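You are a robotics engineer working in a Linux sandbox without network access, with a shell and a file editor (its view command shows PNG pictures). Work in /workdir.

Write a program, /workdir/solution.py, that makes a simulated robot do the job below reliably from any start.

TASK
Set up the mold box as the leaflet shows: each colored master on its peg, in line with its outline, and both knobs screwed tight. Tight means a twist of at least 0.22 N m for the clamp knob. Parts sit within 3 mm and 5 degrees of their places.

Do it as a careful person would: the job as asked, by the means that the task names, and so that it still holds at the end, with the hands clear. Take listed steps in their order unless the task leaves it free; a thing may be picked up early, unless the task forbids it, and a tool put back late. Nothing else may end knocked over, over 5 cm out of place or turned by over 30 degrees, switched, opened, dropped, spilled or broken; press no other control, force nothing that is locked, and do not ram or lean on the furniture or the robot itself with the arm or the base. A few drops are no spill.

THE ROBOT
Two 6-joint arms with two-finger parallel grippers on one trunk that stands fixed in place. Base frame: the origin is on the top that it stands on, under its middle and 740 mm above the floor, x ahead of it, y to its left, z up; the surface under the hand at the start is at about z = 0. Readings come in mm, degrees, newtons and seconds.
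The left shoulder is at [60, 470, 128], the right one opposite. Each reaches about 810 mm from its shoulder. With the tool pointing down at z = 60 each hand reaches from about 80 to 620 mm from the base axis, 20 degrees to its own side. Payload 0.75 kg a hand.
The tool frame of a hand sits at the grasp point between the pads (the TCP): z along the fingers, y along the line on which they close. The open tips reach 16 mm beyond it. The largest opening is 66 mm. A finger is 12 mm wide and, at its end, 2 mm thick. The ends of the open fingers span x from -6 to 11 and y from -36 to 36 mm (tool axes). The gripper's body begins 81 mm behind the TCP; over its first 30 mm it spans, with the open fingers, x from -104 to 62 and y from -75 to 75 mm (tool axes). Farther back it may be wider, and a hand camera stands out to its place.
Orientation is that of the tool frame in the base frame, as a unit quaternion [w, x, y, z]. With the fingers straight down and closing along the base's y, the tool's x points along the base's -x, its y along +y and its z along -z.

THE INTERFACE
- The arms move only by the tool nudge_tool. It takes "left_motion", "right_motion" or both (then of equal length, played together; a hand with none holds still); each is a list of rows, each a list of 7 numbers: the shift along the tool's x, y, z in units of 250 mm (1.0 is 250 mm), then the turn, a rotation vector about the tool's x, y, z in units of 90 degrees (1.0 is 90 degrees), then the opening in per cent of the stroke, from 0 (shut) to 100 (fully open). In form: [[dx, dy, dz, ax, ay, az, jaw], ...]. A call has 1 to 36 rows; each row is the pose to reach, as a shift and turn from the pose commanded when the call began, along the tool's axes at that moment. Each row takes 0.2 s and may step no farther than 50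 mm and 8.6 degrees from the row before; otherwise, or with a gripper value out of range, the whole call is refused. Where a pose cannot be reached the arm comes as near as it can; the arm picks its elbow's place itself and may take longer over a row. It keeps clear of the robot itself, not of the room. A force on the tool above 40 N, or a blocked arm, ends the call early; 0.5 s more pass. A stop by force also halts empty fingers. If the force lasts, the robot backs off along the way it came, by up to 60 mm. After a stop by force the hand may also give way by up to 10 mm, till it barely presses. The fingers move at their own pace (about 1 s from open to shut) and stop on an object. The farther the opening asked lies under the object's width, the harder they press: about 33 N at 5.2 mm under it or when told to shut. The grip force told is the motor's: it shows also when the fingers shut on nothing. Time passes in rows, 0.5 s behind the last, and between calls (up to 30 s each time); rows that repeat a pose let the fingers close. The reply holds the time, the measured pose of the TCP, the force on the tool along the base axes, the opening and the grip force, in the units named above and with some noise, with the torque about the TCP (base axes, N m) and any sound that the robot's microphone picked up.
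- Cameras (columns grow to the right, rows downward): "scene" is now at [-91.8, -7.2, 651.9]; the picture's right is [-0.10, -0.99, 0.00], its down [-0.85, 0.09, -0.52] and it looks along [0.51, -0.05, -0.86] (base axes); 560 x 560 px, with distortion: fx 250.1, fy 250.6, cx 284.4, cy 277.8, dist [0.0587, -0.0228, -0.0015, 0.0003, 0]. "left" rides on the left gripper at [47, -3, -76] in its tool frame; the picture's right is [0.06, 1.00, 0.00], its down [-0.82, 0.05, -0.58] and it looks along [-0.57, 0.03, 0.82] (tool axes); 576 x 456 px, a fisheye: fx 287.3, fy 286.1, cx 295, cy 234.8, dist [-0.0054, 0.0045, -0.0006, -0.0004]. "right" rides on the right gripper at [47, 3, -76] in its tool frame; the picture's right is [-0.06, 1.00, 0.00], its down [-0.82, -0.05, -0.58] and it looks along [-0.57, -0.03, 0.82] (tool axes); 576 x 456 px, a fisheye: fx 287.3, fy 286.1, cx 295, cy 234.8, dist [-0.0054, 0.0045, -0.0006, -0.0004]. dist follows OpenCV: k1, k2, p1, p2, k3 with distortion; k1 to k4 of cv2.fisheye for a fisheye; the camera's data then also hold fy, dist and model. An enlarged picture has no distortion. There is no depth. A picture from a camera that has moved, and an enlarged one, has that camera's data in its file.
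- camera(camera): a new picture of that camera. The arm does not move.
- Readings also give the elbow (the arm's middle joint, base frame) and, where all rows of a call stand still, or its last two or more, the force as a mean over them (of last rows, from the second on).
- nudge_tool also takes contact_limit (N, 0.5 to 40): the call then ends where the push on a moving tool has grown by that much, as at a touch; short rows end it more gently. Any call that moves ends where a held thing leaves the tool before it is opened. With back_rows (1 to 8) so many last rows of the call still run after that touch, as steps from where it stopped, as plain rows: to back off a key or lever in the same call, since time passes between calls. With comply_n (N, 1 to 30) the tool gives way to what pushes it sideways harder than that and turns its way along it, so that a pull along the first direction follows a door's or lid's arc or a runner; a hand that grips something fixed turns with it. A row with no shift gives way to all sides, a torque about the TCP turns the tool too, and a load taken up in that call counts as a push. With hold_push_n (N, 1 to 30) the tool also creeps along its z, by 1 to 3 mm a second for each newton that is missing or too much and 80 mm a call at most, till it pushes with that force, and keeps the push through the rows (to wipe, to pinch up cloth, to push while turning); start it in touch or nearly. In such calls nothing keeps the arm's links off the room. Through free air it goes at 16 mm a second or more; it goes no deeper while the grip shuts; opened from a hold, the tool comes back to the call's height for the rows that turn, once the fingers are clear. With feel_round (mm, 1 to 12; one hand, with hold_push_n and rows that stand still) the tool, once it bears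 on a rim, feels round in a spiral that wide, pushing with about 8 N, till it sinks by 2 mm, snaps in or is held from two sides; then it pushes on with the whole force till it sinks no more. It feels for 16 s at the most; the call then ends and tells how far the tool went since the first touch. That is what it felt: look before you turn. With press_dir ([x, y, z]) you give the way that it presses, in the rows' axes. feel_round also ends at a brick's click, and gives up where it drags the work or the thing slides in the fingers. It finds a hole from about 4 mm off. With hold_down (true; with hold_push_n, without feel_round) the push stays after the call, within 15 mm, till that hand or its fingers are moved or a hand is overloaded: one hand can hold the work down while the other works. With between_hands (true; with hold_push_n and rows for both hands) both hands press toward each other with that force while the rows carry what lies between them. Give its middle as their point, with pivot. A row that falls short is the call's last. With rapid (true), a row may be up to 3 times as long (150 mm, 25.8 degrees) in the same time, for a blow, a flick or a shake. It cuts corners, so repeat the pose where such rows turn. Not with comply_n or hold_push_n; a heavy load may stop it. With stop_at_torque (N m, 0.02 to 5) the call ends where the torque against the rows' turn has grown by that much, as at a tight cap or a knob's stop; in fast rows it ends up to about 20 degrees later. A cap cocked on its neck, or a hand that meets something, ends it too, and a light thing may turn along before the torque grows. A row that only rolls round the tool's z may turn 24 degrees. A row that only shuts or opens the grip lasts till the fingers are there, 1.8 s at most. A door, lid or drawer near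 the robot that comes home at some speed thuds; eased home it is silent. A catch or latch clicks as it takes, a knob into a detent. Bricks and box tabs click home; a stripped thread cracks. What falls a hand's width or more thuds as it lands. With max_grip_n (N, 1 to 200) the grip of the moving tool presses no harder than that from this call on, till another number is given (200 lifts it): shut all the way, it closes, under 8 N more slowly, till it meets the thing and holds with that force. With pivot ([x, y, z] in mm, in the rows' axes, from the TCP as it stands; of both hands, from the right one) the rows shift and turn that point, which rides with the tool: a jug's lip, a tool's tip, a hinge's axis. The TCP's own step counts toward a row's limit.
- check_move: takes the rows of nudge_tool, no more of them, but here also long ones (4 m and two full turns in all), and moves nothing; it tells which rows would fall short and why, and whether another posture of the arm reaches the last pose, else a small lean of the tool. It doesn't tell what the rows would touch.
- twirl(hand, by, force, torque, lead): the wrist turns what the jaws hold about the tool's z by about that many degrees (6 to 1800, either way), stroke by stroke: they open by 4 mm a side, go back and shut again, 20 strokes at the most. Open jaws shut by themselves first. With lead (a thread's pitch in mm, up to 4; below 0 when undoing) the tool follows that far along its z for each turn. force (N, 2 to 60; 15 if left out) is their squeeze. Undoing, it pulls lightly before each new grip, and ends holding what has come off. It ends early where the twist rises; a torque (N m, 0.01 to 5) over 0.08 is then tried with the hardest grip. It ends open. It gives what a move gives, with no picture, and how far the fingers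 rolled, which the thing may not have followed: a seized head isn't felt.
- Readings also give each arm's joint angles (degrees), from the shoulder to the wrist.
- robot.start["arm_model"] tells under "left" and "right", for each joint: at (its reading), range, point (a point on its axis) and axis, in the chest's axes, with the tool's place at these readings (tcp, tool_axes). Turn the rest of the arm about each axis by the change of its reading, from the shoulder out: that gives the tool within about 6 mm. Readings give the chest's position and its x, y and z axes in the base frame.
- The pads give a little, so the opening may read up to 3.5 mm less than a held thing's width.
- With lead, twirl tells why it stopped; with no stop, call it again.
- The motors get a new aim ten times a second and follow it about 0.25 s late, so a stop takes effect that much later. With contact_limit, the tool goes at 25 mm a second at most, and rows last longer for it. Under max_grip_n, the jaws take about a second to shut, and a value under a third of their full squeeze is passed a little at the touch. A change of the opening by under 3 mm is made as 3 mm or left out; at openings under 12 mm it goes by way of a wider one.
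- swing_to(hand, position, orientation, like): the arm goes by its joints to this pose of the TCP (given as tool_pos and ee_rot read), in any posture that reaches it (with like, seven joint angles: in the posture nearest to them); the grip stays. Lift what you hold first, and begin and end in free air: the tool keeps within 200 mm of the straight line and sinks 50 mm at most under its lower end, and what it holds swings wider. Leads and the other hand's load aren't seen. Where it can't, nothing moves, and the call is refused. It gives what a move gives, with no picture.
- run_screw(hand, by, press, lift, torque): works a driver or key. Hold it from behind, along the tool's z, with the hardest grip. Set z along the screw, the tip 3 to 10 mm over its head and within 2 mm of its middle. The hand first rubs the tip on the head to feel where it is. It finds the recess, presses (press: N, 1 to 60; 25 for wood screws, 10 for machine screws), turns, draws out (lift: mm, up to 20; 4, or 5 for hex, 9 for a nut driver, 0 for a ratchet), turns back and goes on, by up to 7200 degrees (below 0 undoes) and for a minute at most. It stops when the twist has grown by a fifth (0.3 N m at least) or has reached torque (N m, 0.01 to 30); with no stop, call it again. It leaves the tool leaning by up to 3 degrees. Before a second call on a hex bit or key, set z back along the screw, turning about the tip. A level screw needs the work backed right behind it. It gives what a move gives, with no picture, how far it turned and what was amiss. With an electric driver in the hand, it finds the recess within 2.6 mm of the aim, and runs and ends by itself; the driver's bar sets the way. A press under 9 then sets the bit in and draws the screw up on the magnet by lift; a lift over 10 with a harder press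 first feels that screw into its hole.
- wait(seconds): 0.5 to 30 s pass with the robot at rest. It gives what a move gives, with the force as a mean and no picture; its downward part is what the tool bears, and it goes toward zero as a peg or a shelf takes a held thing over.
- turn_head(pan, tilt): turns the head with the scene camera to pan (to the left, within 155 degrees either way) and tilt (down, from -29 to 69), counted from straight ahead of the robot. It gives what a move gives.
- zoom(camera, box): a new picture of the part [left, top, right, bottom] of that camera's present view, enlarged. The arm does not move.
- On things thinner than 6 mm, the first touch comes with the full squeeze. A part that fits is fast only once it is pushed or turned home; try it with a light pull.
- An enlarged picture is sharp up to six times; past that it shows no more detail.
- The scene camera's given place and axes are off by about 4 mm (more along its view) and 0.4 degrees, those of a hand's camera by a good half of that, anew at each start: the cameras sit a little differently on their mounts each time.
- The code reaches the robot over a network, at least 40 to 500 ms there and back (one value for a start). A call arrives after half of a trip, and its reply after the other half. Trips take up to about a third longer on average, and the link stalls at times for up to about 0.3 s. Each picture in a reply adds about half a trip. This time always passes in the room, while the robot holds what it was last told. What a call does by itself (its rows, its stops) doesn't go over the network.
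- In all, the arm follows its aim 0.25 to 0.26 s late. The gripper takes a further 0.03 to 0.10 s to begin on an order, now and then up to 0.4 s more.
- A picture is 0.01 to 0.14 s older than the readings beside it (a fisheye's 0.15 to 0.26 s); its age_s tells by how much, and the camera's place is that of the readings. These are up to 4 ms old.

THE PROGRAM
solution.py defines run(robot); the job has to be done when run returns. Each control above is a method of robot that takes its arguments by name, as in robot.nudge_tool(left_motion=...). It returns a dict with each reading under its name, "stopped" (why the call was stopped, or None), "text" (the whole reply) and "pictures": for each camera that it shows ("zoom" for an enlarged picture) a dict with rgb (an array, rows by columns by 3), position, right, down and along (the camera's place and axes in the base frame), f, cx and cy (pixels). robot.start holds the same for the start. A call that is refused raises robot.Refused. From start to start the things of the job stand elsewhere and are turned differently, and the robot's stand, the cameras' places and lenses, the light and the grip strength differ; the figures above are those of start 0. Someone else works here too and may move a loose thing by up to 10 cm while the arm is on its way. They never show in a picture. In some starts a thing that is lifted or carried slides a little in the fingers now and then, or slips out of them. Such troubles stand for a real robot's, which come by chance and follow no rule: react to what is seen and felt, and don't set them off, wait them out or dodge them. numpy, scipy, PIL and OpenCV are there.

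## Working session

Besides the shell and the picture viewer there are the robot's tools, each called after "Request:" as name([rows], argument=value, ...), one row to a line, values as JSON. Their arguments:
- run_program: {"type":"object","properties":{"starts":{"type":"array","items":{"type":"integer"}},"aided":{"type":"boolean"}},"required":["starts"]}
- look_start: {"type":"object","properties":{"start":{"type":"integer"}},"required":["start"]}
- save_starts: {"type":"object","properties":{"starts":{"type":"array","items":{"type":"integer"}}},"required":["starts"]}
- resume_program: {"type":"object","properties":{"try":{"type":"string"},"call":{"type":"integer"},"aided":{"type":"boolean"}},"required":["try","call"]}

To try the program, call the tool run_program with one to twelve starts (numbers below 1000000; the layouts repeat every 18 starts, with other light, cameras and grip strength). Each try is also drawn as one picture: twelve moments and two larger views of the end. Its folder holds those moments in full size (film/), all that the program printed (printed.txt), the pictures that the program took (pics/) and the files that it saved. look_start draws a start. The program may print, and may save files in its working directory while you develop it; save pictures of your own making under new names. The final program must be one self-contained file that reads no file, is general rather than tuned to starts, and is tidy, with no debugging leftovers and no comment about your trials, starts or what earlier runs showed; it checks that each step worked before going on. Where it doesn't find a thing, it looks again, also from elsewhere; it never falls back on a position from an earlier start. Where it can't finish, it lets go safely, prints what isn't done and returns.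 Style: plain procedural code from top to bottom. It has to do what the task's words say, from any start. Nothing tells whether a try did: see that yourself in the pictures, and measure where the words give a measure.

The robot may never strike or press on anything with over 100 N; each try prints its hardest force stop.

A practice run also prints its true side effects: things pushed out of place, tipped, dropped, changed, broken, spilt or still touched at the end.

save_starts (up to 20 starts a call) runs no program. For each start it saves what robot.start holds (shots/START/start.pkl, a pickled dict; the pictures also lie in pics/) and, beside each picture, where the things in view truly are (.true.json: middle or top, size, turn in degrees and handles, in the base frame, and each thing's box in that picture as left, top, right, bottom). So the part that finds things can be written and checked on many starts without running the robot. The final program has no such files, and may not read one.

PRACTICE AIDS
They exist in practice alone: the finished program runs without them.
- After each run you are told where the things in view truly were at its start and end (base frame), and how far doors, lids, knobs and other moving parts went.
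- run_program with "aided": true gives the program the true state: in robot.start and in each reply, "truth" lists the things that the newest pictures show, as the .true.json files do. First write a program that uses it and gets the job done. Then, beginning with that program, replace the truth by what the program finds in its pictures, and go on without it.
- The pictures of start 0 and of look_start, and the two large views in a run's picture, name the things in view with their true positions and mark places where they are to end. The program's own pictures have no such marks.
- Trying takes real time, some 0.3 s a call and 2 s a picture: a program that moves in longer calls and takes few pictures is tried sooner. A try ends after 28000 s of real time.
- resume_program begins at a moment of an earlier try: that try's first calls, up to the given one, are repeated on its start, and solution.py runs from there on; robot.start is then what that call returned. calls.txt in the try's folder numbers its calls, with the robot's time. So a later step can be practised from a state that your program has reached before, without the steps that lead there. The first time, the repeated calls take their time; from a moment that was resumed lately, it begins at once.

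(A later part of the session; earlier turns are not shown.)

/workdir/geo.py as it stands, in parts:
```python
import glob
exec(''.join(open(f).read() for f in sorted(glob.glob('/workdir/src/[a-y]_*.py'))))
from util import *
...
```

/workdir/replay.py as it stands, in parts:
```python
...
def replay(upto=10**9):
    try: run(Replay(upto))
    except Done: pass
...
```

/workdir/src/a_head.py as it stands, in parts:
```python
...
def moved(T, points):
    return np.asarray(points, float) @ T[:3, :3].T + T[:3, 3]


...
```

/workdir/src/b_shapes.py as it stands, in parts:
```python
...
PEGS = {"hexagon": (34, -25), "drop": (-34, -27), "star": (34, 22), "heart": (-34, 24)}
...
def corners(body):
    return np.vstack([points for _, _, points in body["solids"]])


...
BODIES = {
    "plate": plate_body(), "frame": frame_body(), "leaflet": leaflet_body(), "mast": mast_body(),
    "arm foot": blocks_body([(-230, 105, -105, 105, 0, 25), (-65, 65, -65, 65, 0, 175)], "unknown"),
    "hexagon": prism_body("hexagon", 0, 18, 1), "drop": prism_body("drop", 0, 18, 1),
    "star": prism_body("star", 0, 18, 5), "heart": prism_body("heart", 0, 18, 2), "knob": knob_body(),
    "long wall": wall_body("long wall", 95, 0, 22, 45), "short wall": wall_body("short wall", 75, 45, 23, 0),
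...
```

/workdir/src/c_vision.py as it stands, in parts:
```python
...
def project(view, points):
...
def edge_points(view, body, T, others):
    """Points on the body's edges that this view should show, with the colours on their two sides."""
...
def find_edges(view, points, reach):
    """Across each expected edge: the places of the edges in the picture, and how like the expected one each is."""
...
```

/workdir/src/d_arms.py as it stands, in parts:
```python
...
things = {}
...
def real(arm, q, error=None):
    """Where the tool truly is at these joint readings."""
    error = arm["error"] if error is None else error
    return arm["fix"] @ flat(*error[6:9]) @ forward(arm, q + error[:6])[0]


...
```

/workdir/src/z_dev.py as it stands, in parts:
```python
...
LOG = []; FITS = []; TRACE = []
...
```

```bash
cd /workdir; cat src/h_knobs.py src/i_run.py src/z_dev.py; cat replay.py tr.sh pic.py summ.py embed.py
```

```text
# ---------------------------------------------------------------- the knobs

STROKE = 6 * 360 / SYMMETRY["knob"]
KNOB_HOLD = grip_pose((0, 0, 7.5, 90, 33.5), 0) @ flat(0.7)
# twists in N m above the wrist's own friction
SNUG, TIGHT, FIRM = 0.14, 0.26, 0.42


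def round_stud(arm, stud, angle, height=0.0):
    """The tool's pose for turning a knob on this stud; the angle counts from the middle of the wrist's range."""
    hold = inv(arm["held"]) if arm["load"] else KNOB_HOLD
    away = stud[:2, 3] - arm["points"][1, :2]
    yaw = np.degrees(np.arctan2(away[1], away[0])) + angle - yaw_of(hold @ DOWN)
    return flat(*stud[:3, 3] + (0, 0, height), yaw) @ hold


def wrist_angle(arm):
    return np.degrees(arm["target"][5] + arm["error"][5]) * SIDES[arm["hand"]]


def roll(arm, stud, end, height=0.0, step=7.9, **options):
    """Turns the tool about the stud, on to the angle end; False if it was stopped."""
    angles = np.linspace(wrist_angle(arm), end, 2 + int(abs(end - wrist_angle(arm)) / step))[1:]
    path = [joints_for(arm, round_stud(arm, stud, angle, height)) for angle in angles]
    return all(q is not None for q in path) and play(arm, path + path[-1:], **options)


def start_thread(arm, seat):
    """Turns the held knob onto its stud, and tries it with a light pull."""
    if not roll(arm, seat, -STROKE / 2, -5, stop_at_torque=0.45):
        return False
    before = real(arm, arm["q"])[2, 3]
    for pull in (0, 3, 6, 9, 12):
        glide(arm, round_stud(arm, seat, -STROKE / 2, pull), 3)
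        if real(arm, arm["q"])[2, 3] > before + 3 or not holding(arm):
            return False
        if arm["push"] < -14:
            break
    glide(arm, round_stud(arm, seat, -STROKE / 2), 3)
    return True


def reach_knob(arm, stud):
    """Sets the open fingers round the knob on this stud, unless they are there."""
    if length((real(arm, arm["q"]) @ inv(KNOB_HOLD) - stud)[:3, 3]) < 8:
        return True
    make_room_for(arm)
    arm["jaw"] = 52.0
    if not travel(arm, round_stud(arm, stud, 0, 45)):
        return False
    sight_plate(arm, hand_view(arm))
    return (roll(arm, stud, STROKE / 2, 45) and settle(arm, round_stud(arm, stud, STROKE / 2, 28), 1.5)
            and glide(arm, round_stud(arm, stud, STROKE / 2), 3, 1.15))


def grip_knob(arm, stud):
    """Turns the open hand back and shuts it on the knob."""
    if not (reach_knob(arm, stud) and roll(arm, stud, STROKE / 2) and settle(arm, round_stud(arm, stud, STROKE / 2), 1.2, 2)):
        return False
    set_jaws(arm, 0)
    return 30 < arm["width"] < 36


def release_knob(arm, stud):
    """Takes the twist and the push off the knob and opens the hand."""
    if arm["jaw"] == 0:
        glide(arm, round_stud(arm, stud, wrist_angle(arm) + 1.5), 4)
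        set_jaws(arm, 52)


def run_down(stud):
    """Screws the knob down to about 1 mm over the frame, and notes the twist of the free-running wrist."""
    arm, twists = nearest_arm(stud), []
    while len(twists) < 5 and grip_knob(arm, stud) and roll(arm, stud, -STROKE / 2, -3, stop_at_torque=0.5):
        twists.append(arm["twist"])
        release_knob(arm, stud)
    release_knob(arm, stud)
    arm["idle"] = np.median(twists) if twists else 0.15
    return len(twists) > 0


def tighten(stud, wanted):
    """Turns the knob in short steps till the twist is as wanted or the fingers slip; gives the twist reached."""
    arm, twists, done = nearest_arm(stud), [0.0, 0.0], False
    for _ in range(8):
        if done or not grip_knob(arm, stud):
            break
        while not done and wrist_angle(arm) > 20 - STROKE / 2 and arm["width"] > 30:
            roll(arm, stud, wrist_angle(arm) - (7 if twists[-1] > 0.09 else 20), step=5)
            twists.append(arm["twist"] - arm["idle"])
            done = np.median(twists[-3:]) >= wanted or sum(twist > 0.2 for twist in twists) >= 8
        release_knob(arm, stud)
    release_knob(arm, stud)
    return np.median(twists[-3:])


# ---------------------------------------------------------------- the job

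def begin(robot):
    things.clear()
    job.update({"robot": robot, "scene fix": np.eye(4)})
    arms.update({hand: new_arm(robot.start, hand) for hand in SIDES})
    take_readings(robot.start)
    add_thing("mast", "mast", np.eye(4))
    for hand, arm in arms.items():
        add_thing(hand + " foot", "arm foot", flat(*arm["points"][0, :2]))
        swing(arm, joints_for(arm, rest_pose(arm)))


def survey():
    """Finds the plate and what stands round it; False without the plate."""
    pan, tilt = job["robot"].start["head pan, tilt"]
    for aside in (12, -12, 0, None):
        if find_plate():
            break
        if aside is None:
            return False
        job["robot"].turn_head(pan=pan + aside, tilt=tilt)
    view = scene_view()
    find_leaflet(view) or find_leaflet(scene_view())
    add_thing("rack", "rack", None)
    for name, y in (("short wall 1", -63), ("long wall 1", -21), ("short wall 2", 21), ("long wall 2", 63)):
        add_thing(name, name[:-2], None)
        things[name]["slot"] = flat(0, y, 6)
    find_rack(view) or find_rack(scene_view())
    for name in ("frame", *PEGS, "knob 1", "knob 2"):
        add_thing(name, name.split()[0], None)
        find_part(name, view) or find_part(name, scene_view())
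    add_thing("rest", "rest", None if things["frame"]["at"] is None else raised(things["frame"]["at"], -14))
    return True


def build_box():
    """Does the leaflet's steps in their order; gives what is not done, or None."""
    if not survey():
        return "the base plate was not found, so nothing was set up"
    for hand, arm in arms.items():
        if not (calibrate(arm) or calibrate(arm)):
            return f"the {hand} camera did not find the base plate, so nothing was set up"
    plate = things["plate"]["at"]
    seats = {kind: plate @ flat(*peg, 16) for kind, peg in PEGS.items()}
    seats.update({"long wall 2": plate @ flat(0, 54.5, 10), "long wall 1": plate @ flat(0, -54.5, 10),
                  "short wall 2": plate @ flat(74.5, 0, 10, 90), "short wall 1": plate @ flat(-74.5, 0, 10, 90),
                  "frame": plate @ flat(0, 0, 55)})
    for name, seat in seats.items():
        if not bring(name, seat):
            return f"the {things[name]['kind']} is not in its place, and the steps after it are left"

    # one knob tightened alone would lever the frame up, so both go on first and are tightened in turn
    studs = sorted((plate @ flat(x, 0, 63) for x in STUDS), key=lambda stud: stud[1, 3])
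    knobs = sorted(("knob 1", "knob 2"), key=lambda name: 0 if things[name]["at"] is None else things[name]["at"][1, 3])
    for name, stud in zip(knobs, studs):
        if not (bring(name, raised(stud, 6.6)) and (run_down(stud) or run_down(stud))):
            return "a knob is not on its stud, and the knobs are not tightened"
    tighten(studs[1], SNUG)
    twists = [tighten(studs[0], FIRM)]
    for stud in studs[::-1] * 3:
        twists.append(tighten(stud, FIRM))
        if len(twists) > 2 and min(twists[-2:]) >= TIGHT:
            break
    else:
        return "the knobs did not get tight"

    for arm in arms.values():
        park(arm)
    for name in ("frame", *PEGS):
        if find_near_seat(name, seats[name]) and not things[name]["seated"]:
            return f"the {name} has left its place"
    return None


def clear_hands():
    for arm in arms.values():
        if arm["load"]:
            unload(arm)
        if holding(arm) and arm["jaw"] == 0:
            let_go(arm, 16)
        park(arm)


def run(robot):
    try:
        begin(robot)
        left = build_box()
    except robot.Refused as refusal:
        left = f"the robot refused a move ({refusal})"
    try:
        clear_hands()
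    except robot.Refused as refusal:
        left = f"{left or 'the box is set up'}; the hands are not clear ({refusal})"
    print(f"Not done: {left}." if left else "The mold box is set up and both knobs are tight.")


# ================================================================ DEV
import pickle, time, sys, traceback, os
np.set_printoptions(precision=1, suppress=True, linewidth=200)
LOG = []; FITS = []; TRACE = []
DEG = np.array([1, 1, 1, 57.3, 57.3, 57.3])
def say(*a):
    TRACE.append(f'[{len(LOG)}] ' + ' '.join(str(x) for x in a))
class Rec:
    def __init__(s, robot):
        s.robot = robot; s.start = robot.start; s.Refused = robot.Refused
    def __getattr__(s, name):
        def call(**k):
            try:
                r = getattr(s.robot, name)(**k)
            except s.Refused as e:
                LOG.append((name, k, str(e))); say('REFUSED', name, e); raise
            LOG.append((name, k, r))
            if r.get('stopped') or 'out of reach' in r['text']: say('STOP', name, r.get('stopped'), r['text'][:200].replace('\n', ' '))
            return r
        return call
def traced(name, show):
    f = globals()[name]
    def g(*a, **k):
        t = time.process_time(); r = f(*a, **k)
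        say(name, show(r, *a, **k), '(%.1fs)' % (time.process_time() - t) if time.process_time() - t > 1.5 else '')
        return r
    globals()[name] = g
_fit = fit
def fit(views, body, guess, known, others=(), **k):
    r = _fit(views, body, guess, known, others, **k)
    caller = sys._getframe(1).f_code.co_name
    FITS.append((len(LOG), caller, [dict(v) for v in views], body, r['at'], list(others), r['share'], guess))
    if caller not in ('<listcomp>', 'identify'): say('  fit#%d' % (len(FITS) - 1), caller, '%.2f' % r['share'], r['number'], gap(guess, r['at']) * DEG)
    return r
def xy(T): return None if T is None else np.r_[T[:3, 3], yaw_of(T)]
def wayinfo(w): return None if w is None else (w['arm']['hand'], round(float(w['cost']), 1), 'lean', round(float(tilt_of(w['hold'] @ DOWN))), 'toolyaw', round(float(yaw_of(w['to'] @ w['hold'] @ DOWN))), w['spare'], xy(w['to']))
traced('identify', lambda r, *a, **k: ('%.2f' % r['share'], r['number'], xy(r.get('at'))))
traced('find_part', lambda r, name, *a, **k: (name, r))
traced('relay_way', lambda r, *a: wayinfo(r))
traced('pick', lambda r, name, way: (name, r, wayinfo(way), way['arm']['width']))
traced('travel', lambda r, arm, goal: (r, arm['hand'], goal[:3, 3], gap(real(arm, arm['q']), goal)[:3]))
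traced('settle', lambda r, arm, goal, *a: (r, gap(real(arm, arm['q']), goal) * DEG, np.degrees(arm['bias']) * 10))
traced('press_home', lambda r, arm, seat: (r, gap(seat, real(arm, arm['q']) @ arm['held']) * DEG))
traced('check_seat', lambda r, arm, name, seat: (name, things[name]['seated'], gap(seat, FITS[-1][4]) * DEG if 'knob' not in name else ''))
traced('calibrate', lambda r, arm: (r, arm['error'] * np.r_[[57.3] * 6, [1] * 6, [57.3] * 3]))
_release_knob = release_knob
def release_knob(arm, stud):
    f = sys._getframe(1)
    if arm['jaw'] == 0: say('  release', f.f_code.co_name, arm['hand'], (real(arm, arm['q']) @ inv(KNOB_HOLD) - stud)[:3, 3], '%.0f' % wrist_angle(arm), arm['width'], [int(100 * t) for t in f.f_locals.get('twists', [])[-14:]])
    _release_knob(arm, stud)
traced('tighten', lambda r, stud, w: '%.2f of %.2f' % (r, w))
for _n in ('run_down', 'start_thread', 'put', 'set_down', 'unload', 'look_again', 'find_near_seat', 'search_by_hand', 'review_table', 'bring'):
    traced(_n, lambda r, *a: (a[0] if a and isinstance(a[0], str) else '', r))
_play = play
def play(arm, path, **k):
    r = _play(arm, path, **k)
    if sys._getframe(1).f_code.co_name == 'press_home':
        L = LOG[-1][2]; seat = sys._getframe(1).f_locals['seat']
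        say('  push', len(path), gap(seat, real(arm, arm['q']) @ arm['held']) * DEG, 'F', np.array(L[arm['hand'] + '_force']), 'w', arm['width'])
    return r
def save_state(tag):
    pickle.dump((len(LOG), {k: v for k, v in job.items() if k != 'robot'}, arms, things), open(f'state_{tag}.pkl', 'wb'))
    say('STATE', tag)
dev_main = run
_bring = bring
def bring(name, seat):
    r = _bring(name, seat); save_state(name.replace(' ', '')); return r
def run(robot):
    r = Rec(robot)
    try:
        dev_main(r)
    except Exception:
        say(traceback.format_exc()); print(traceback.format_exc()[-200:])
    finally:
        if type(robot).__name__ != 'Replay':
            bare = lambda r: r if isinstance(r, str) else dict(r, pictures={c: dict(p, rgb=None) for c, p in r['pictures'].items()})
            pickle.dump((bare(robot.start), [(n, k, bare(r)) for n, k, r in LOG]), open('log.pkl', 'wb'))
            open('trace.txt', 'w').write('\n'.join(TRACE) + '\n')
"""python replay.py RUN [main.py]: runs the run's own solution (or the current source with that main) on the logged replies."""
import sys, pickle, glob, json, numpy as np, cv2
run_dir='/workdir/runs/'+sys.argv[1]
if len(sys.argv)>2 and sys.argv[2].endswith('.py'): code=''.join(open(f).read() for f in sorted(glob.glob('/workdir/src/[a-z]_*.py')))+open(sys.argv[2]).read()
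else: code=open(run_dir+'/solution.py').read()
exec(code)
class Done(BaseException): pass
class Replay:
    replay=True
    class Refused(Exception): pass
    def __init__(s,upto=10**9): s.start,s.log=pickle.load(open(run_dir+'/log.pkl','rb')); s.k=0; s.upto=upto; s.files=sorted((f for f in glob.glob(run_dir+'/pics/*.png') if not f.split('/')[-1].startswith('000_')),key=lambda f:int(f.split('/')[-1].split('_')[0])); s.f=0
    def __getattr__(s,name):
        def call(**k):
            if s.k>=min(len(s.log),s.upto): raise Done()
            n,a,r=s.log[s.k]
            if n!=name: print('diverged at',s.k,n,name); raise Done()
            s.k+=1
            if isinstance(r,str): raise s.Refused(r)
            for p in r['pictures'].values(): p['rgb']=cv2.imread(s.files[s.f])[...,::-1].copy(); s.f+=1
            return r
        return call
save_state=lambda tag:None
def replay(upto=10**9):
    try: run(Replay(upto))
    except Done: pass
def overlay(view,body,T,others=(),scale=1):
    im=cv2.resize(view['rgb'],None,fx=scale,fy=scale,interpolation=cv2.INTER_CUBIC)
    pts=edge_points(view,body,T,list(others))
    if len(pts['edge']):
        place,like=find_edges(view,pts,3); ok=((like>.2)&(abs(place)<1.3)).any(1)
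        for p,o in zip(pts['pixel'],ok): cv2.circle(im,tuple(np.round(((p+.5)*scale-.5)*16).astype(int)),18,(0,255,0) if o else (255,0,0),-1,cv2.LINE_AA,4)
    return im
def tile(ims,cols,out='/workdir/pics/a.png'):
    H=max(i.shape[0] for i in ims); W=max(i.shape[1] for i in ims); M=np.zeros(((len(ims)+cols-1)//cols*H,cols*W,3),'u1')
    for k,i in enumerate(ims): M[k//cols*H:k//cols*H+i.shape[0],k%cols*W:k%cols*W+i.shape[1]]=i
    cv2.imwrite(out,M[...,::-1])
def show(ids,cols=3,crop=None,scale=1):
    ims=[]
    for k in ids:
        n,caller,views,body,T,others,share,guess=FITS[k]
        for v in views:
            im=overlay(v,body,T,others,scale)
            if crop:
                c=np.clip(project(v,moved(T,corners(body).mean(0)))*scale,crop,np.array(im.shape[1::-1])-crop).astype(int); im=im[c[1]-crop:c[1]+crop,c[0]-crop:c[0]+crop].copy()
            cv2.putText(im,'%d %s %.2f'%(k,caller,share),(3,14),0,.5,(255,0,255),1); ims.append(im)
    tile(ims,cols)
if __name__=='__main__':
    rest=[a for a in sys.argv[2:] if not a.endswith('.py')]
    exec(rest[0] if rest else 'replay(); print("\\n".join(TRACE))')
#!/bin/bash
# tr.sh RUN [grep -v pattern] [width]
cat /workdir/runs/$1/trace.txt | grep -v "travel (True\|settle (True\|sight_plate 0.[6-9]\|STATE\|put (\|identify${2:+\\|$2}" | sed 's/array//g; s/np\.//g; s/True_/T/g; s/False_/F/g; s/  */ /g; s/\[ /[/g; s/ \]/]/g; s/ ,/,/g' | cut -c1-${3:-110}
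"""pic.py cols scale RUN:call[,call..] ... : montage of the pictures taken at those calls"""
import sys,pickle,glob,cv2,numpy as np
cols=int(sys.argv[1]); sc=float(sys.argv[2]); ims=[]
for a in sys.argv[3:]:
    run,calls=a.split(':'); d='/workdir/runs/'+run
    s,L=pickle.load(open(d+'/log.pkl','rb'))
    fs=sorted((f for f in glob.glob(d+'/pics/*.png') if not f.split('/')[-1].startswith('000_')),key=lambda f:int(f.split('/')[-1].split('_')[0]))
    idx={}; j=0
    for k,(n,_,r) in enumerate(L):
        if not isinstance(r,str) and r['pictures']: idx[k+1]=fs[j]; j+=len(r['pictures'])
    for c in calls.split(','):
        c=min((k for k in idx if k>=int(c)),default=max(idx))
        i=cv2.resize(cv2.imread(idx[c]),None,fx=sc,fy=sc,interpolation=cv2.INTER_AREA); cv2.putText(i,f'{run[-7:]}:{c}',(3,14),0,.45,(0,0,255),1); ims.append(i)
H=max(i.shape[0] for i in ims); W=max(i.shape[1] for i in ims); M=np.zeros(((len(ims)+cols-1)//cols*H,cols*W,3),'u1')
for k,i in enumerate(ims): M[k//cols*H:k//cols*H+i.shape[0],k%cols*W:k%cols*W+i.shape[1]]=i
cv2.imwrite('/workdir/pics/a.png',M)
"""summ.py PREFIX: one line of events per run"""
import sys,glob,re
for d in sorted(glob.glob('/workdir/runs/'+sys.argv[1]+'*')):
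    try: L=open(d+'/trace.txt').read().split('\n')
    except: continue
    out=[]; pushes=0
    for l in L:
        m=re.match(r'\[(\d+)\] +(\S+) (.*)',l)
        if not m: continue
        n,k,rest=m.groups(); T='True' in rest.split('(array')[0].split('array')[0][:40]
        if k=='pick':
            nm=rest.split("'")[1]; out.append(('|' if True else '')+nm[:2]+nm[-1]*nm[-1].isdigit()+('' if re.match(r"\('[^']*', (np\.)?True",rest) else '!pick@'+n))
        elif k=='push': pushes+=1
        elif k=='press_home': out.append('p%d'%pushes+('' if T else '!')); pushes=0
        elif k=='STOP': out.append('STOP@'+n+(':left' if 'left the tool' in rest else ':force' if 'force' in rest[:90] else ':torque' if 'torque' in rest[:90] else ':'+rest[11:60]))
        elif k=='set_down': out.append('down'+('' if T else '!'))
        elif k=='unload': out.append('unload')
        elif k=='look_again': out.append('look'+('' if T else '!'))
        elif k=='check_seat' and not T: out.append('seat!@'+n)
        elif k in('start_thread','run_down') and not T: out.append(k+'!')
        elif k=='tighten': out.append('t'+rest[1:4])
        elif k=='travel' and not T: out.append('travel!@'+n)
        elif k=='REFUSED': out.append('REFUSED@'+n)
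        elif k=='find_part' and not T and out[-1:]!=['nf']: out.append('nf')
    print(d.split('start')[1],' '.join(out))
"""python embed.py RUN TAG main.py : builds solution.py with that state embedded (load_state(robot))."""
import sys,pickle,base64,zlib,subprocess
n,job,arms,things=pickle.load(open(f'/workdir/runs/{sys.argv[1]}/state_{sys.argv[2]}.pkl','rb'))
job=dict(job); job['overview']=dict(job['overview'],rgb=job['overview']['rgb'].shape)
blob=base64.b64encode(zlib.compress(pickle.dumps((job,arms,things)))).decode()
open('/workdir/_main.py','w').write(f'''
def load_state(robot):
    import base64,zlib
    j,a,t=pickle.loads(zlib.decompress(base64.b64decode("{blob}")))
    j['overview']['rgb']=np.zeros(j['overview']['rgb'],'u1')
    job.update(j,robot=robot); arms.update(a); things.clear(); things.update(t)
'''+open(sys.argv[3]).read())
subprocess.run(['/workdir/build.sh','_main.py'])
print('resume at call',n)
```

```bash
cd /workdir; ./tr.sh 020_start27 "sight_load 0.[0-4]" | awk -F'[][]' '$2>=60 && $2<=175' | head -70; python replay.py 020_start27 "replay(175); show([95,111,121,156],2,200,2)"
```

```text
[60] fit#69 sight_thing 0.95 53 [-0.7 -0.4 -1.6 -0.1 -0.1 -0.6]
[65] pick ('drop', True, ('right', 0.8, 'lean', 0, 'toolyaw', 90, 18, ([210.3, 39.7, 18., -89.6])), 35.4) 
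[67] fit#71 sight_load 0.67 45 [-0.9 0.5 0.3 0.4 0.2 0.8]
[67] fit#72 sight_load 0.90 60 [-1.1 -0.1 1.4 1.4 -0. 1.2]
[67] fit#73 sight_load 0.90 60 [-1. -0.7 0.6 -2.3 -0.1 1.4]
[67] fit#74 sight_load 0.60 40 [-1.1 0.6 1.1 1.1 0.1 -1.3]
[67] fit#75 sight_load 0.90 60 [-1. -0.6 -1.1 -5.6 -0.2 1.9]
[67] fit#76 sight_load 0.62 42 [-1.3 0.5 2.6 3.3 0.1 -3.1]
[67] fit#77 sight_load 0.91 59 [-0.9 1.2 4.9 3.2 0.1 1.6]
[67] fit#78 sight_load 0.91 60 [-0.9 -0.8 5.6 -2.4 -0.1 0.8]
[67] fit#79 sight_load 0.60 40 [-1.1 1.1 5.5 2.3 0.1 -0.9]
[67] fit#80 sight_load 0.88 57 [-0.9 0.1 3.1 -4.3 -0.2 2.3]
[67] fit#81 sight_load 0.59 39 [-1.4 1.5 6.4 4.5 0. -2.]
[72] fit#83 sight_load 0.92 58 [0. -0.1 0.4 0.2 -0. -0.9]
[77] push 11 [-0.8 0.5 5.4 0. 0. -0.1] F [1.2 6.5 3.6] w 35.4
[78] push 11 [-0.8 0.3 -0.3 0.3 -0. -0.1] F [-2.7 -4.8 3.2] w 35.4
[79] push 5 [-0.8 0.3 -0.4 0.6 -0.1 0.1] F [-1.4 -6.4 2.] w 35.4
[79] press_home (True, ([-0.8, 0.3, -0.4, 0.6, -0.1, 0.1])) 
[82] fit#85 check_seat 0.91 63 [1. 0.6 -0.3 0.2 -0.2 -0.2]
[82] check_seat ('drop', True, ([0.2, 0.9, -0.7, 0.8, -0.3, -0.1])) 
[82] bring ('drop', True) (2.2s)
[84] fit#86 sight_thing 0.94 72 [-1. -0.3 0.4 -0.2 -0.2 -0.1]
[88] pick ('star', True, ('right', 0.6, 'lean', 0, 'toolyaw', 18, 18, ([259.8, -27.9, 18., -161.6])), 34.3) 
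[90] fit#88 sight_load 0.99 78 [0.4 1.3 -0.1 0.1 -0.1 -2.3]
[94] fit#90 sight_load 0.91 72 [0. 0. 0.3 0.2 -0.3 -0.2]
[95] push 11 [-0.2 0.3 5.1 0.1 -0. 0.] F [-0.4 -2.2 -0.7] w 34.3
[96] push 11 [0.4 0.3 0.5 0.3 -0. 0.] F [-0.3 -1.6 7.7] w 34.3
[97] push 5 [0.4 0.4 0.7 0.7 -0.2 0.] F [-3. -8.6 3.8] w 34.3
[97] press_home (True, ([0.4, 0.4, 0.7, 0.7, -0.2, 0.])) 
[100] fit#92 check_seat 0.92 78 [0.2 -0.4 -0.4 -0.6 0.4 -0.2]
[100] check_seat ('star', True, ([0.7, -0.1, 0.3, 0., 0.3, -0.2])) 
[100] bring ('star', True) (1.7s)
[102] fit#93 sight_thing 0.93 54 [-0.9 -1. 0.4 -0.1 -0.1 -0.4]
[106] pick ('heart', True, ('right', 1.3, 'lean', 0, 'toolyaw', 0, 18, ([261.3, 40.1, 18., -89.6])), 36.0) 
[108] fit#96 sight_load 0.51 35 [-1.4 2.1 4.7 -0.2 -4.2 -1.5]
[108] fit#97 sight_load 0.78 32 [-1.4 0.9 3.5 0.1 -1.5 0.8]
[108] fit#99 sight_load 0.75 33 [-1.2 0.8 2.7 0.1 -0.5 1.2]
[108] fit#104 sight_load 0.65 31 [1.5 0.8 3.2 -0. 1.4 0.5]
[113] fit#111 sight_load 0.70 43 [3. -0.1 -5.7 -0.1 3.6 -1.1]
[113] fit#116 sight_load 0.74 52 [3.6 -0.1 -0.8 0. 3.9 -0.2]
[117] fit#119 sight_load 0.78 54 [-0. 0.1 -0.1 -0. 0.2 0.3]
[121] push 11 [-0.2 -0.2 6.5 0. -0. -0.1] F [-0.6 -2.1 0.2] w 36.0
[122] push 10 [1.5 2.5 3.9 0.8 -0.2 0.1] F [2.5 5.6 8.5] w 36.0
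[123] push 5 [1.6 1.3 3.9 1.1 -0.6 0.1] F [-3.2 -9.3 2.5] w 36.0
[125] push 40 [3.5 -0.8 2.5 0.2 -0.1 -0.3] F [-3.2 -8.5 -1.9] w 36.0
[125] press_home (True, ([3.5, -0.8, 2.5, 0.2, -0.1, -0.3])) 
[128] fit#121 check_seat 0.89 70 [-4.6 0.9 1.4 -0.5 -1.4 2.1]
[128] check_seat ('heart', False, ([-1.1, 0.2, 4., -0.3, -1.5, 1.8])) 
[130] find_near_seat ('heart', True) 
[130] look_again ('heart', True) 
[132] fit#126 sight_thing 0.74 45 [2.5 0.7 -4.2 -0.2 0.2 -0.4]
[136] pick ('heart', True, ('left', 0.8, 'lean', 0, 'toolyaw', 0, 18, ([261.3, 40.1, 18., -89.6])), 36.0) 
[138] fit#129 sight_load 0.58 38 [-1.8 0.8 2.7 -0.2 -3. -1.4]
[138] fit#130 sight_load 0.80 33 [-1.9 0.1 2.6 0.2 -3.9 0.2]
[138] fit#131 sight_load 0.50 34 [-0.2 0.7 0.6 -0.1 -1.1 -0.3]
[138] fit#132 sight_load 0.80 36 [-1.3 0.4 0.9 -0.1 -0.8 -0.7]
[138] fit#135 sight_load 0.78 39 [-1.6 0.3 7.4 0.2 -4.7 0.4]
[138] fit#137 sight_load 0.79 26 [1.5 0.4 1.5 -0. 1.4 -0.2]
[141] fit#140 sight_load 0.78 42 [0.1 -0. 0.3 -0. -0.2 -0.1]
[142] push 11 [-1.9 -0.2 8.2 -0.1 0.3 -0.3] F [-0.8 0.6 4.9] w 36.0
[143] push 9 [-1.9 -0.3 7.8 -0.6 -0.1 -0.4] F [-5.2 9.6 12.2] w 36.0
[145] push 41 [-2. -0.2 7.6 -0.4 -0.1 -0.1] F [-5.2 6.7 2.6] w 36.0
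[147] push 37 [-2. -0.2 7.4 -0.4 -0.1 -0.2] F [-2.8 4.7 3.2] w 36.0
[149] push 37 [-2.2 -0.3 7. -0.3 0. -0.5] F [1.9 -2.3 6.4] w 36.0
[149] press_home (F, ([-2.2, -0.3, 7., -0.3, 0., -0.5])) 
[152] fit#142 sight_load 0.69 29 [0.2 -0.1 -0. 0. 0. 0.1]
[152] fit#143 sight_load 0.82 36 [0.4 -0.2 -0.3 0.1 -0.1 0.3]
[152] fit#144 sight_load 0.91 43 [1.7 0.3 -2.6 -0.3 0.4 -1.3]
[152] fit#145 sight_load 0.76 42 [-0.4 -0. 1.1 -0. -2. -0.1]
[152] fit#146 sight_load 0.74 50 [2.7 -0.5 -3.4 0.5 2.3 2.6]
```

View /workdir/pics/a.png

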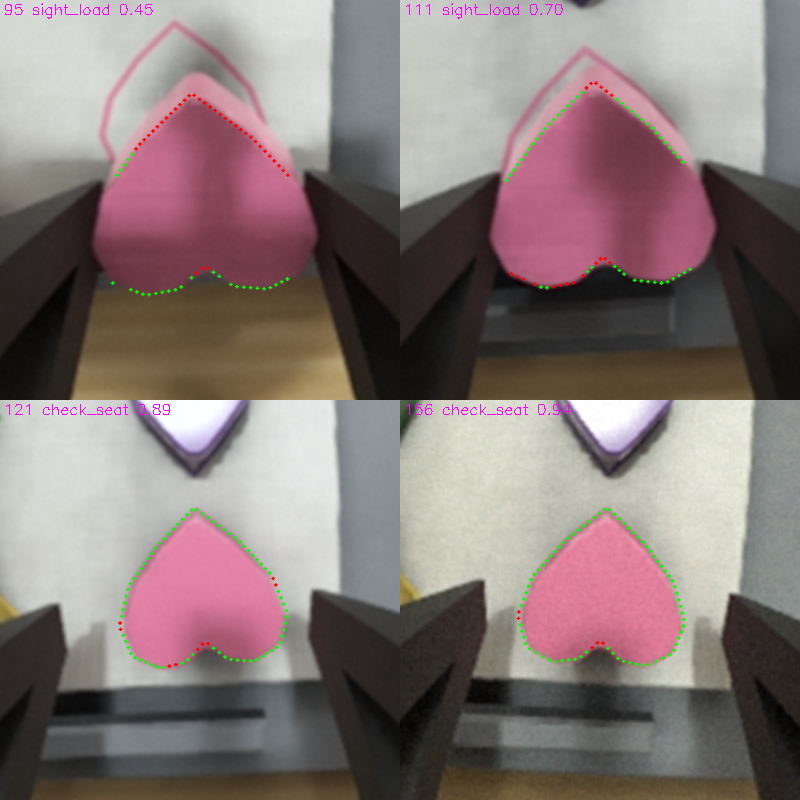

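```bash
cd /workdir; nproc; cat > t25.py <<'EOF'
import sys,pickle
sys.argv=['x',sys.argv[1]]
exec(open('replay.py').read().split("if __name__")[0])
OUT=[]
_sl=sight_load
def sight_load(arm,views):
    kind=things[arm['load']]['kind']
    OUT.append(dict(what='load',call=len(LOG),kind=kind,views=[{k:v for k,v in v.items() if k!='image'} for v in views],tool=real(arm,arm['q']),held=arm['held'].copy(),first=arm.get('first',arm['held']).copy(),others=[(things[n]['kind'],things[n]['at']) for n in things if n!=arm['load'] and things[n]['at'] is not None],grip=arm.get('gripno')))
    return _sl(arm,views)
_pk=pick
def pick(name,way):
    r=_pk(name,way); a=way['arm']
    if r: a['first']=a['held'].copy(); a['gripno']=len(LOG)
    return r
_ph=press_home
def press_home(arm,seat):
    r=_ph(arm,seat)
    OUT.append(dict(what='home',call=len(LOG),ok=r,seat=seat,tool=real(arm,arm['q']),held=arm['held'].copy(),grip=arm['gripno'],kind=things[arm['load']]['kind']))
    return r
_cs=check_seat
def check_seat(arm,name,seat):
    _cs(arm,name,seat)
    n,caller,views,body,T,others,share,guess=FITS[-1]
    if 'knob' not in name: OUT.append(dict(what='seat',call=len(LOG),kind=things[name]['kind'],views=[{k:v for k,v in v.items() if k!='image'} for v in views],seat=seat,guess=guess,others=[(things[n]['kind'],things[n]['at']) for n in things if n!=name and things[n]['at'] is not None]))
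_st=sight_thing
def sight_thing(arm,name):
    r=_st(arm,name)
    n,caller,views,body,T,others,share,guess=FITS[-1]
    OUT.append(dict(what='thing',call=len(LOG),kind=things[name]['kind'],views=[{k:v for k,v in v.items() if k!='image'} for v in views],guess=guess,at=T,others=[(things[n]['kind'],things[n]['at']) for n in things if n!=name and things[n]['at'] is not None]))
    return r
replay()
pickle.dump(OUT,open('data/'+sys.argv[1]+'.pkl','wb'))
print(sys.argv[1],len(OUT))
EOF
mkdir -p data; ls runs | grep ^020 | OMP_NUM_THREADS=1 xargs -P 6 -n1 python t25.py
```

```text
2
Traceback (most recent call last):
  File "<string>", line 1576, in run
  File "<string>", line 1496, in run
  File "<string>", line 1458, in build_box
  File "<string>", line 1572, in bring
  File "<string>", line 1529, in g
  File "<string>", line 1296, in bring
  File "<string>", line 1530, in g
  File "<string>", line 1558, in <lambda>
IndexError: tuple index out of range

020_start21 30
Traceback (most recent call last):
  File "<string>", line 1576, in run
  File "<string>", line 1496, in run
  File "<string>", line 1458, in build_box
  File "<string>", line 1572, in bring
  File "<string>", line 1529, in g
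  File "<string>", line 1296, in bring
  File "<string>", line 1530, in g
  File "<string>", line 1558, in <lambda>
IndexError: tuple index out of range

020_start24 34
Traceback (most recent call last):
  File "<string>", line 1576, in run
  File "<string>", line 1496, in run
  File "<string>", line 1458, in build_box
  File "<string>", line 1572, in bring
  File "<string>", line 1529, in g
  File "<string>", line 1296, in bring
  File "<string>", line 1530, in g
  File "<string>", line 1558, in <lambda>
IndexError: tuple index out of range

020_start25 5
Traceback (most recent call last):
  File "<string>", line 1576, in run
  File "<string>", line 1496, in run
  File "<string>", line 1465, in build_box
  File "<string>", line 1572, in bring
  File "<string>", line 1529, in g
  File "<string>", line 1296, in bring
  File "<string>", line 1530, in g
  File "<string>", line 1558, in <lambda>
IndexError: tuple index out of range

020_start22 45
Not done: the hexagon is not in its place, and the steps after it are left.
020_start26 7
Traceback (most recent call last):
  File "<string>", line 1576, in run
  File "<string>", line 1496, in run
  File "<string>", line 1465, in build_box
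  File "<string>", line 1572, in bring
  File "<string>", line 1529, in g
  File "<string>", line 1296, in bring
  File "<string>", line 1530, in g
  File "<string>", line 1558, in <lambda>
IndexError: tuple index out of range

020_start20 71
Not done: the long wall is not in its place, and the steps after it are left.
020_start23 23
Traceback (most recent call last):
  File "<string>", line 1576, in run
  File "<string>", line 1496, in run
  File "<string>", line 1458, in build_box
  File "<string>", line 1572, in bring
  File "<string>", line 1529, in g
  File "<string>", line 1296, in bring
  File "<string>", line 1530, in g
  File "<string>", line 1558, in <lambda>
IndexError: tuple index out of range

020_start29 28
Traceback (most recent call last):
  File "<string>", line 1576, in run
  File "<string>", line 1496, in run
  File "<string>", line 1465, in build_box
  File "<string>", line 1572, in bring
  File "<string>", line 1529, in g
  File "<string>", line 1296, in bring
  File "<string>", line 1530, in g
  File "<string>", line 1558, in <lambda>
IndexError: tuple index out of range

020_start30 47
Traceback (most recent call last):
  File "<string>", line 1576, in run
  File "<string>", line 1496, in run
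  File "<string>", line 1465, in build_box
  File "<string>", line 1572, in bring
  File "<string>", line 1529, in g
  File "<string>", line 1296, in bring
  File "<string>", line 1530, in g
  File "<string>", line 1558, in <lambda>
IndexError: tuple index out of range

020_start31 44
Not done: the heart is not in its place, and the steps after it are left.
020_start27 92
Not done: the long wall is not in its place, and the steps after it are left.
020_start28 66
```

```bash
cd /workdir; cat > ev.py <<'EOF'
import glob,pickle,sys
exec(''.join(open(f).read() for f in sorted(glob.glob('/workdir/src/[a-y]_*.py'))))
np.set_printoptions(precision=1, suppress=True, linewidth=200)
DEG=np.array([1,1,1,57.3,57.3,57.3])
def load(pre='020'):
    D=[]
    for f in sorted(glob.glob('/workdir/data/%s*.pkl'%pre)):
        for d in pickle.load(open(f,'rb')): d['run']=f.split('start')[1][:-4]; D.append(d)
    return D
def V(d): return [dict(v,image=v['rgb'].astype(np.float32)) for v in d['views']]
def O(d): return [(BODIES[k],T) for k,T in d['others']]
def overlay(view,body,T,others=(),scale=1):
    im=cv2.resize(view['rgb'],None,fx=scale,fy=scale,interpolation=cv2.INTER_CUBIC)
    pts=edge_points(view,body,T,list(others))
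    if len(pts['edge']):
        place,like=find_edges(view,pts,3); ok=((like>.2)&(abs(place)<1.3)).any(1)
        for p,o in zip(pts['pixel'],ok): cv2.circle(im,tuple(np.round(((p+.5)*scale-.5)*16).astype(int)),14,(0,255,0) if o else (255,0,0),-1,cv2.LINE_AA,4)
    return im
def crop(view,body,T,others,size=100,scale=2,text='',dots=True):
    im=overlay(view,body,T,others,scale) if dots else cv2.resize(view['rgb'],None,fx=scale,fy=scale,interpolation=cv2.INTER_CUBIC)
    c=np.clip(project(view,moved(T,corners(body).mean(0)))*scale,size,np.array(im.shape[1::-1])-size).astype(int); im=im[c[1]-size:c[1]+size,c[0]-size:c[0]+size].copy()
    cv2.putText(im,text,(3,12),0,.4,(0,255,255),1); return im
def tile(ims,cols,out='/workdir/pics/a.png'):
    H=max(i.shape[0] for i in ims); W=max(i.shape[1] for i in ims); M=np.zeros(((len(ims)+cols-1)//cols*H,cols*W,3),'u1')
    for k,i in enumerate(ims): M[k//cols*H:k//cols*H+i.shape[0],k%cols*W:k%cols*W+i.shape[1]]=i
    cv2.imwrite(out,M[...,::-1])
EOF
cat > t26.py <<'EOF'
exec(open('ev.py').read())
D=load(); ims=[]
for kind in PEGS:
    seen=set()
    for d in D[::-1]:
        if d['what']=='load' and d['kind']==kind and d['run'] not in seen and len(seen)<7:
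            seen.add(d['run']); ims.append(crop(V(d)[0],BODIES[kind],d['tool']@d['first'],O(d),100,1.4,d['run']+':%d'%d['call'],dots=False))
tile(ims,7)
EOF
python t26.py
```

```text
(no output)
```

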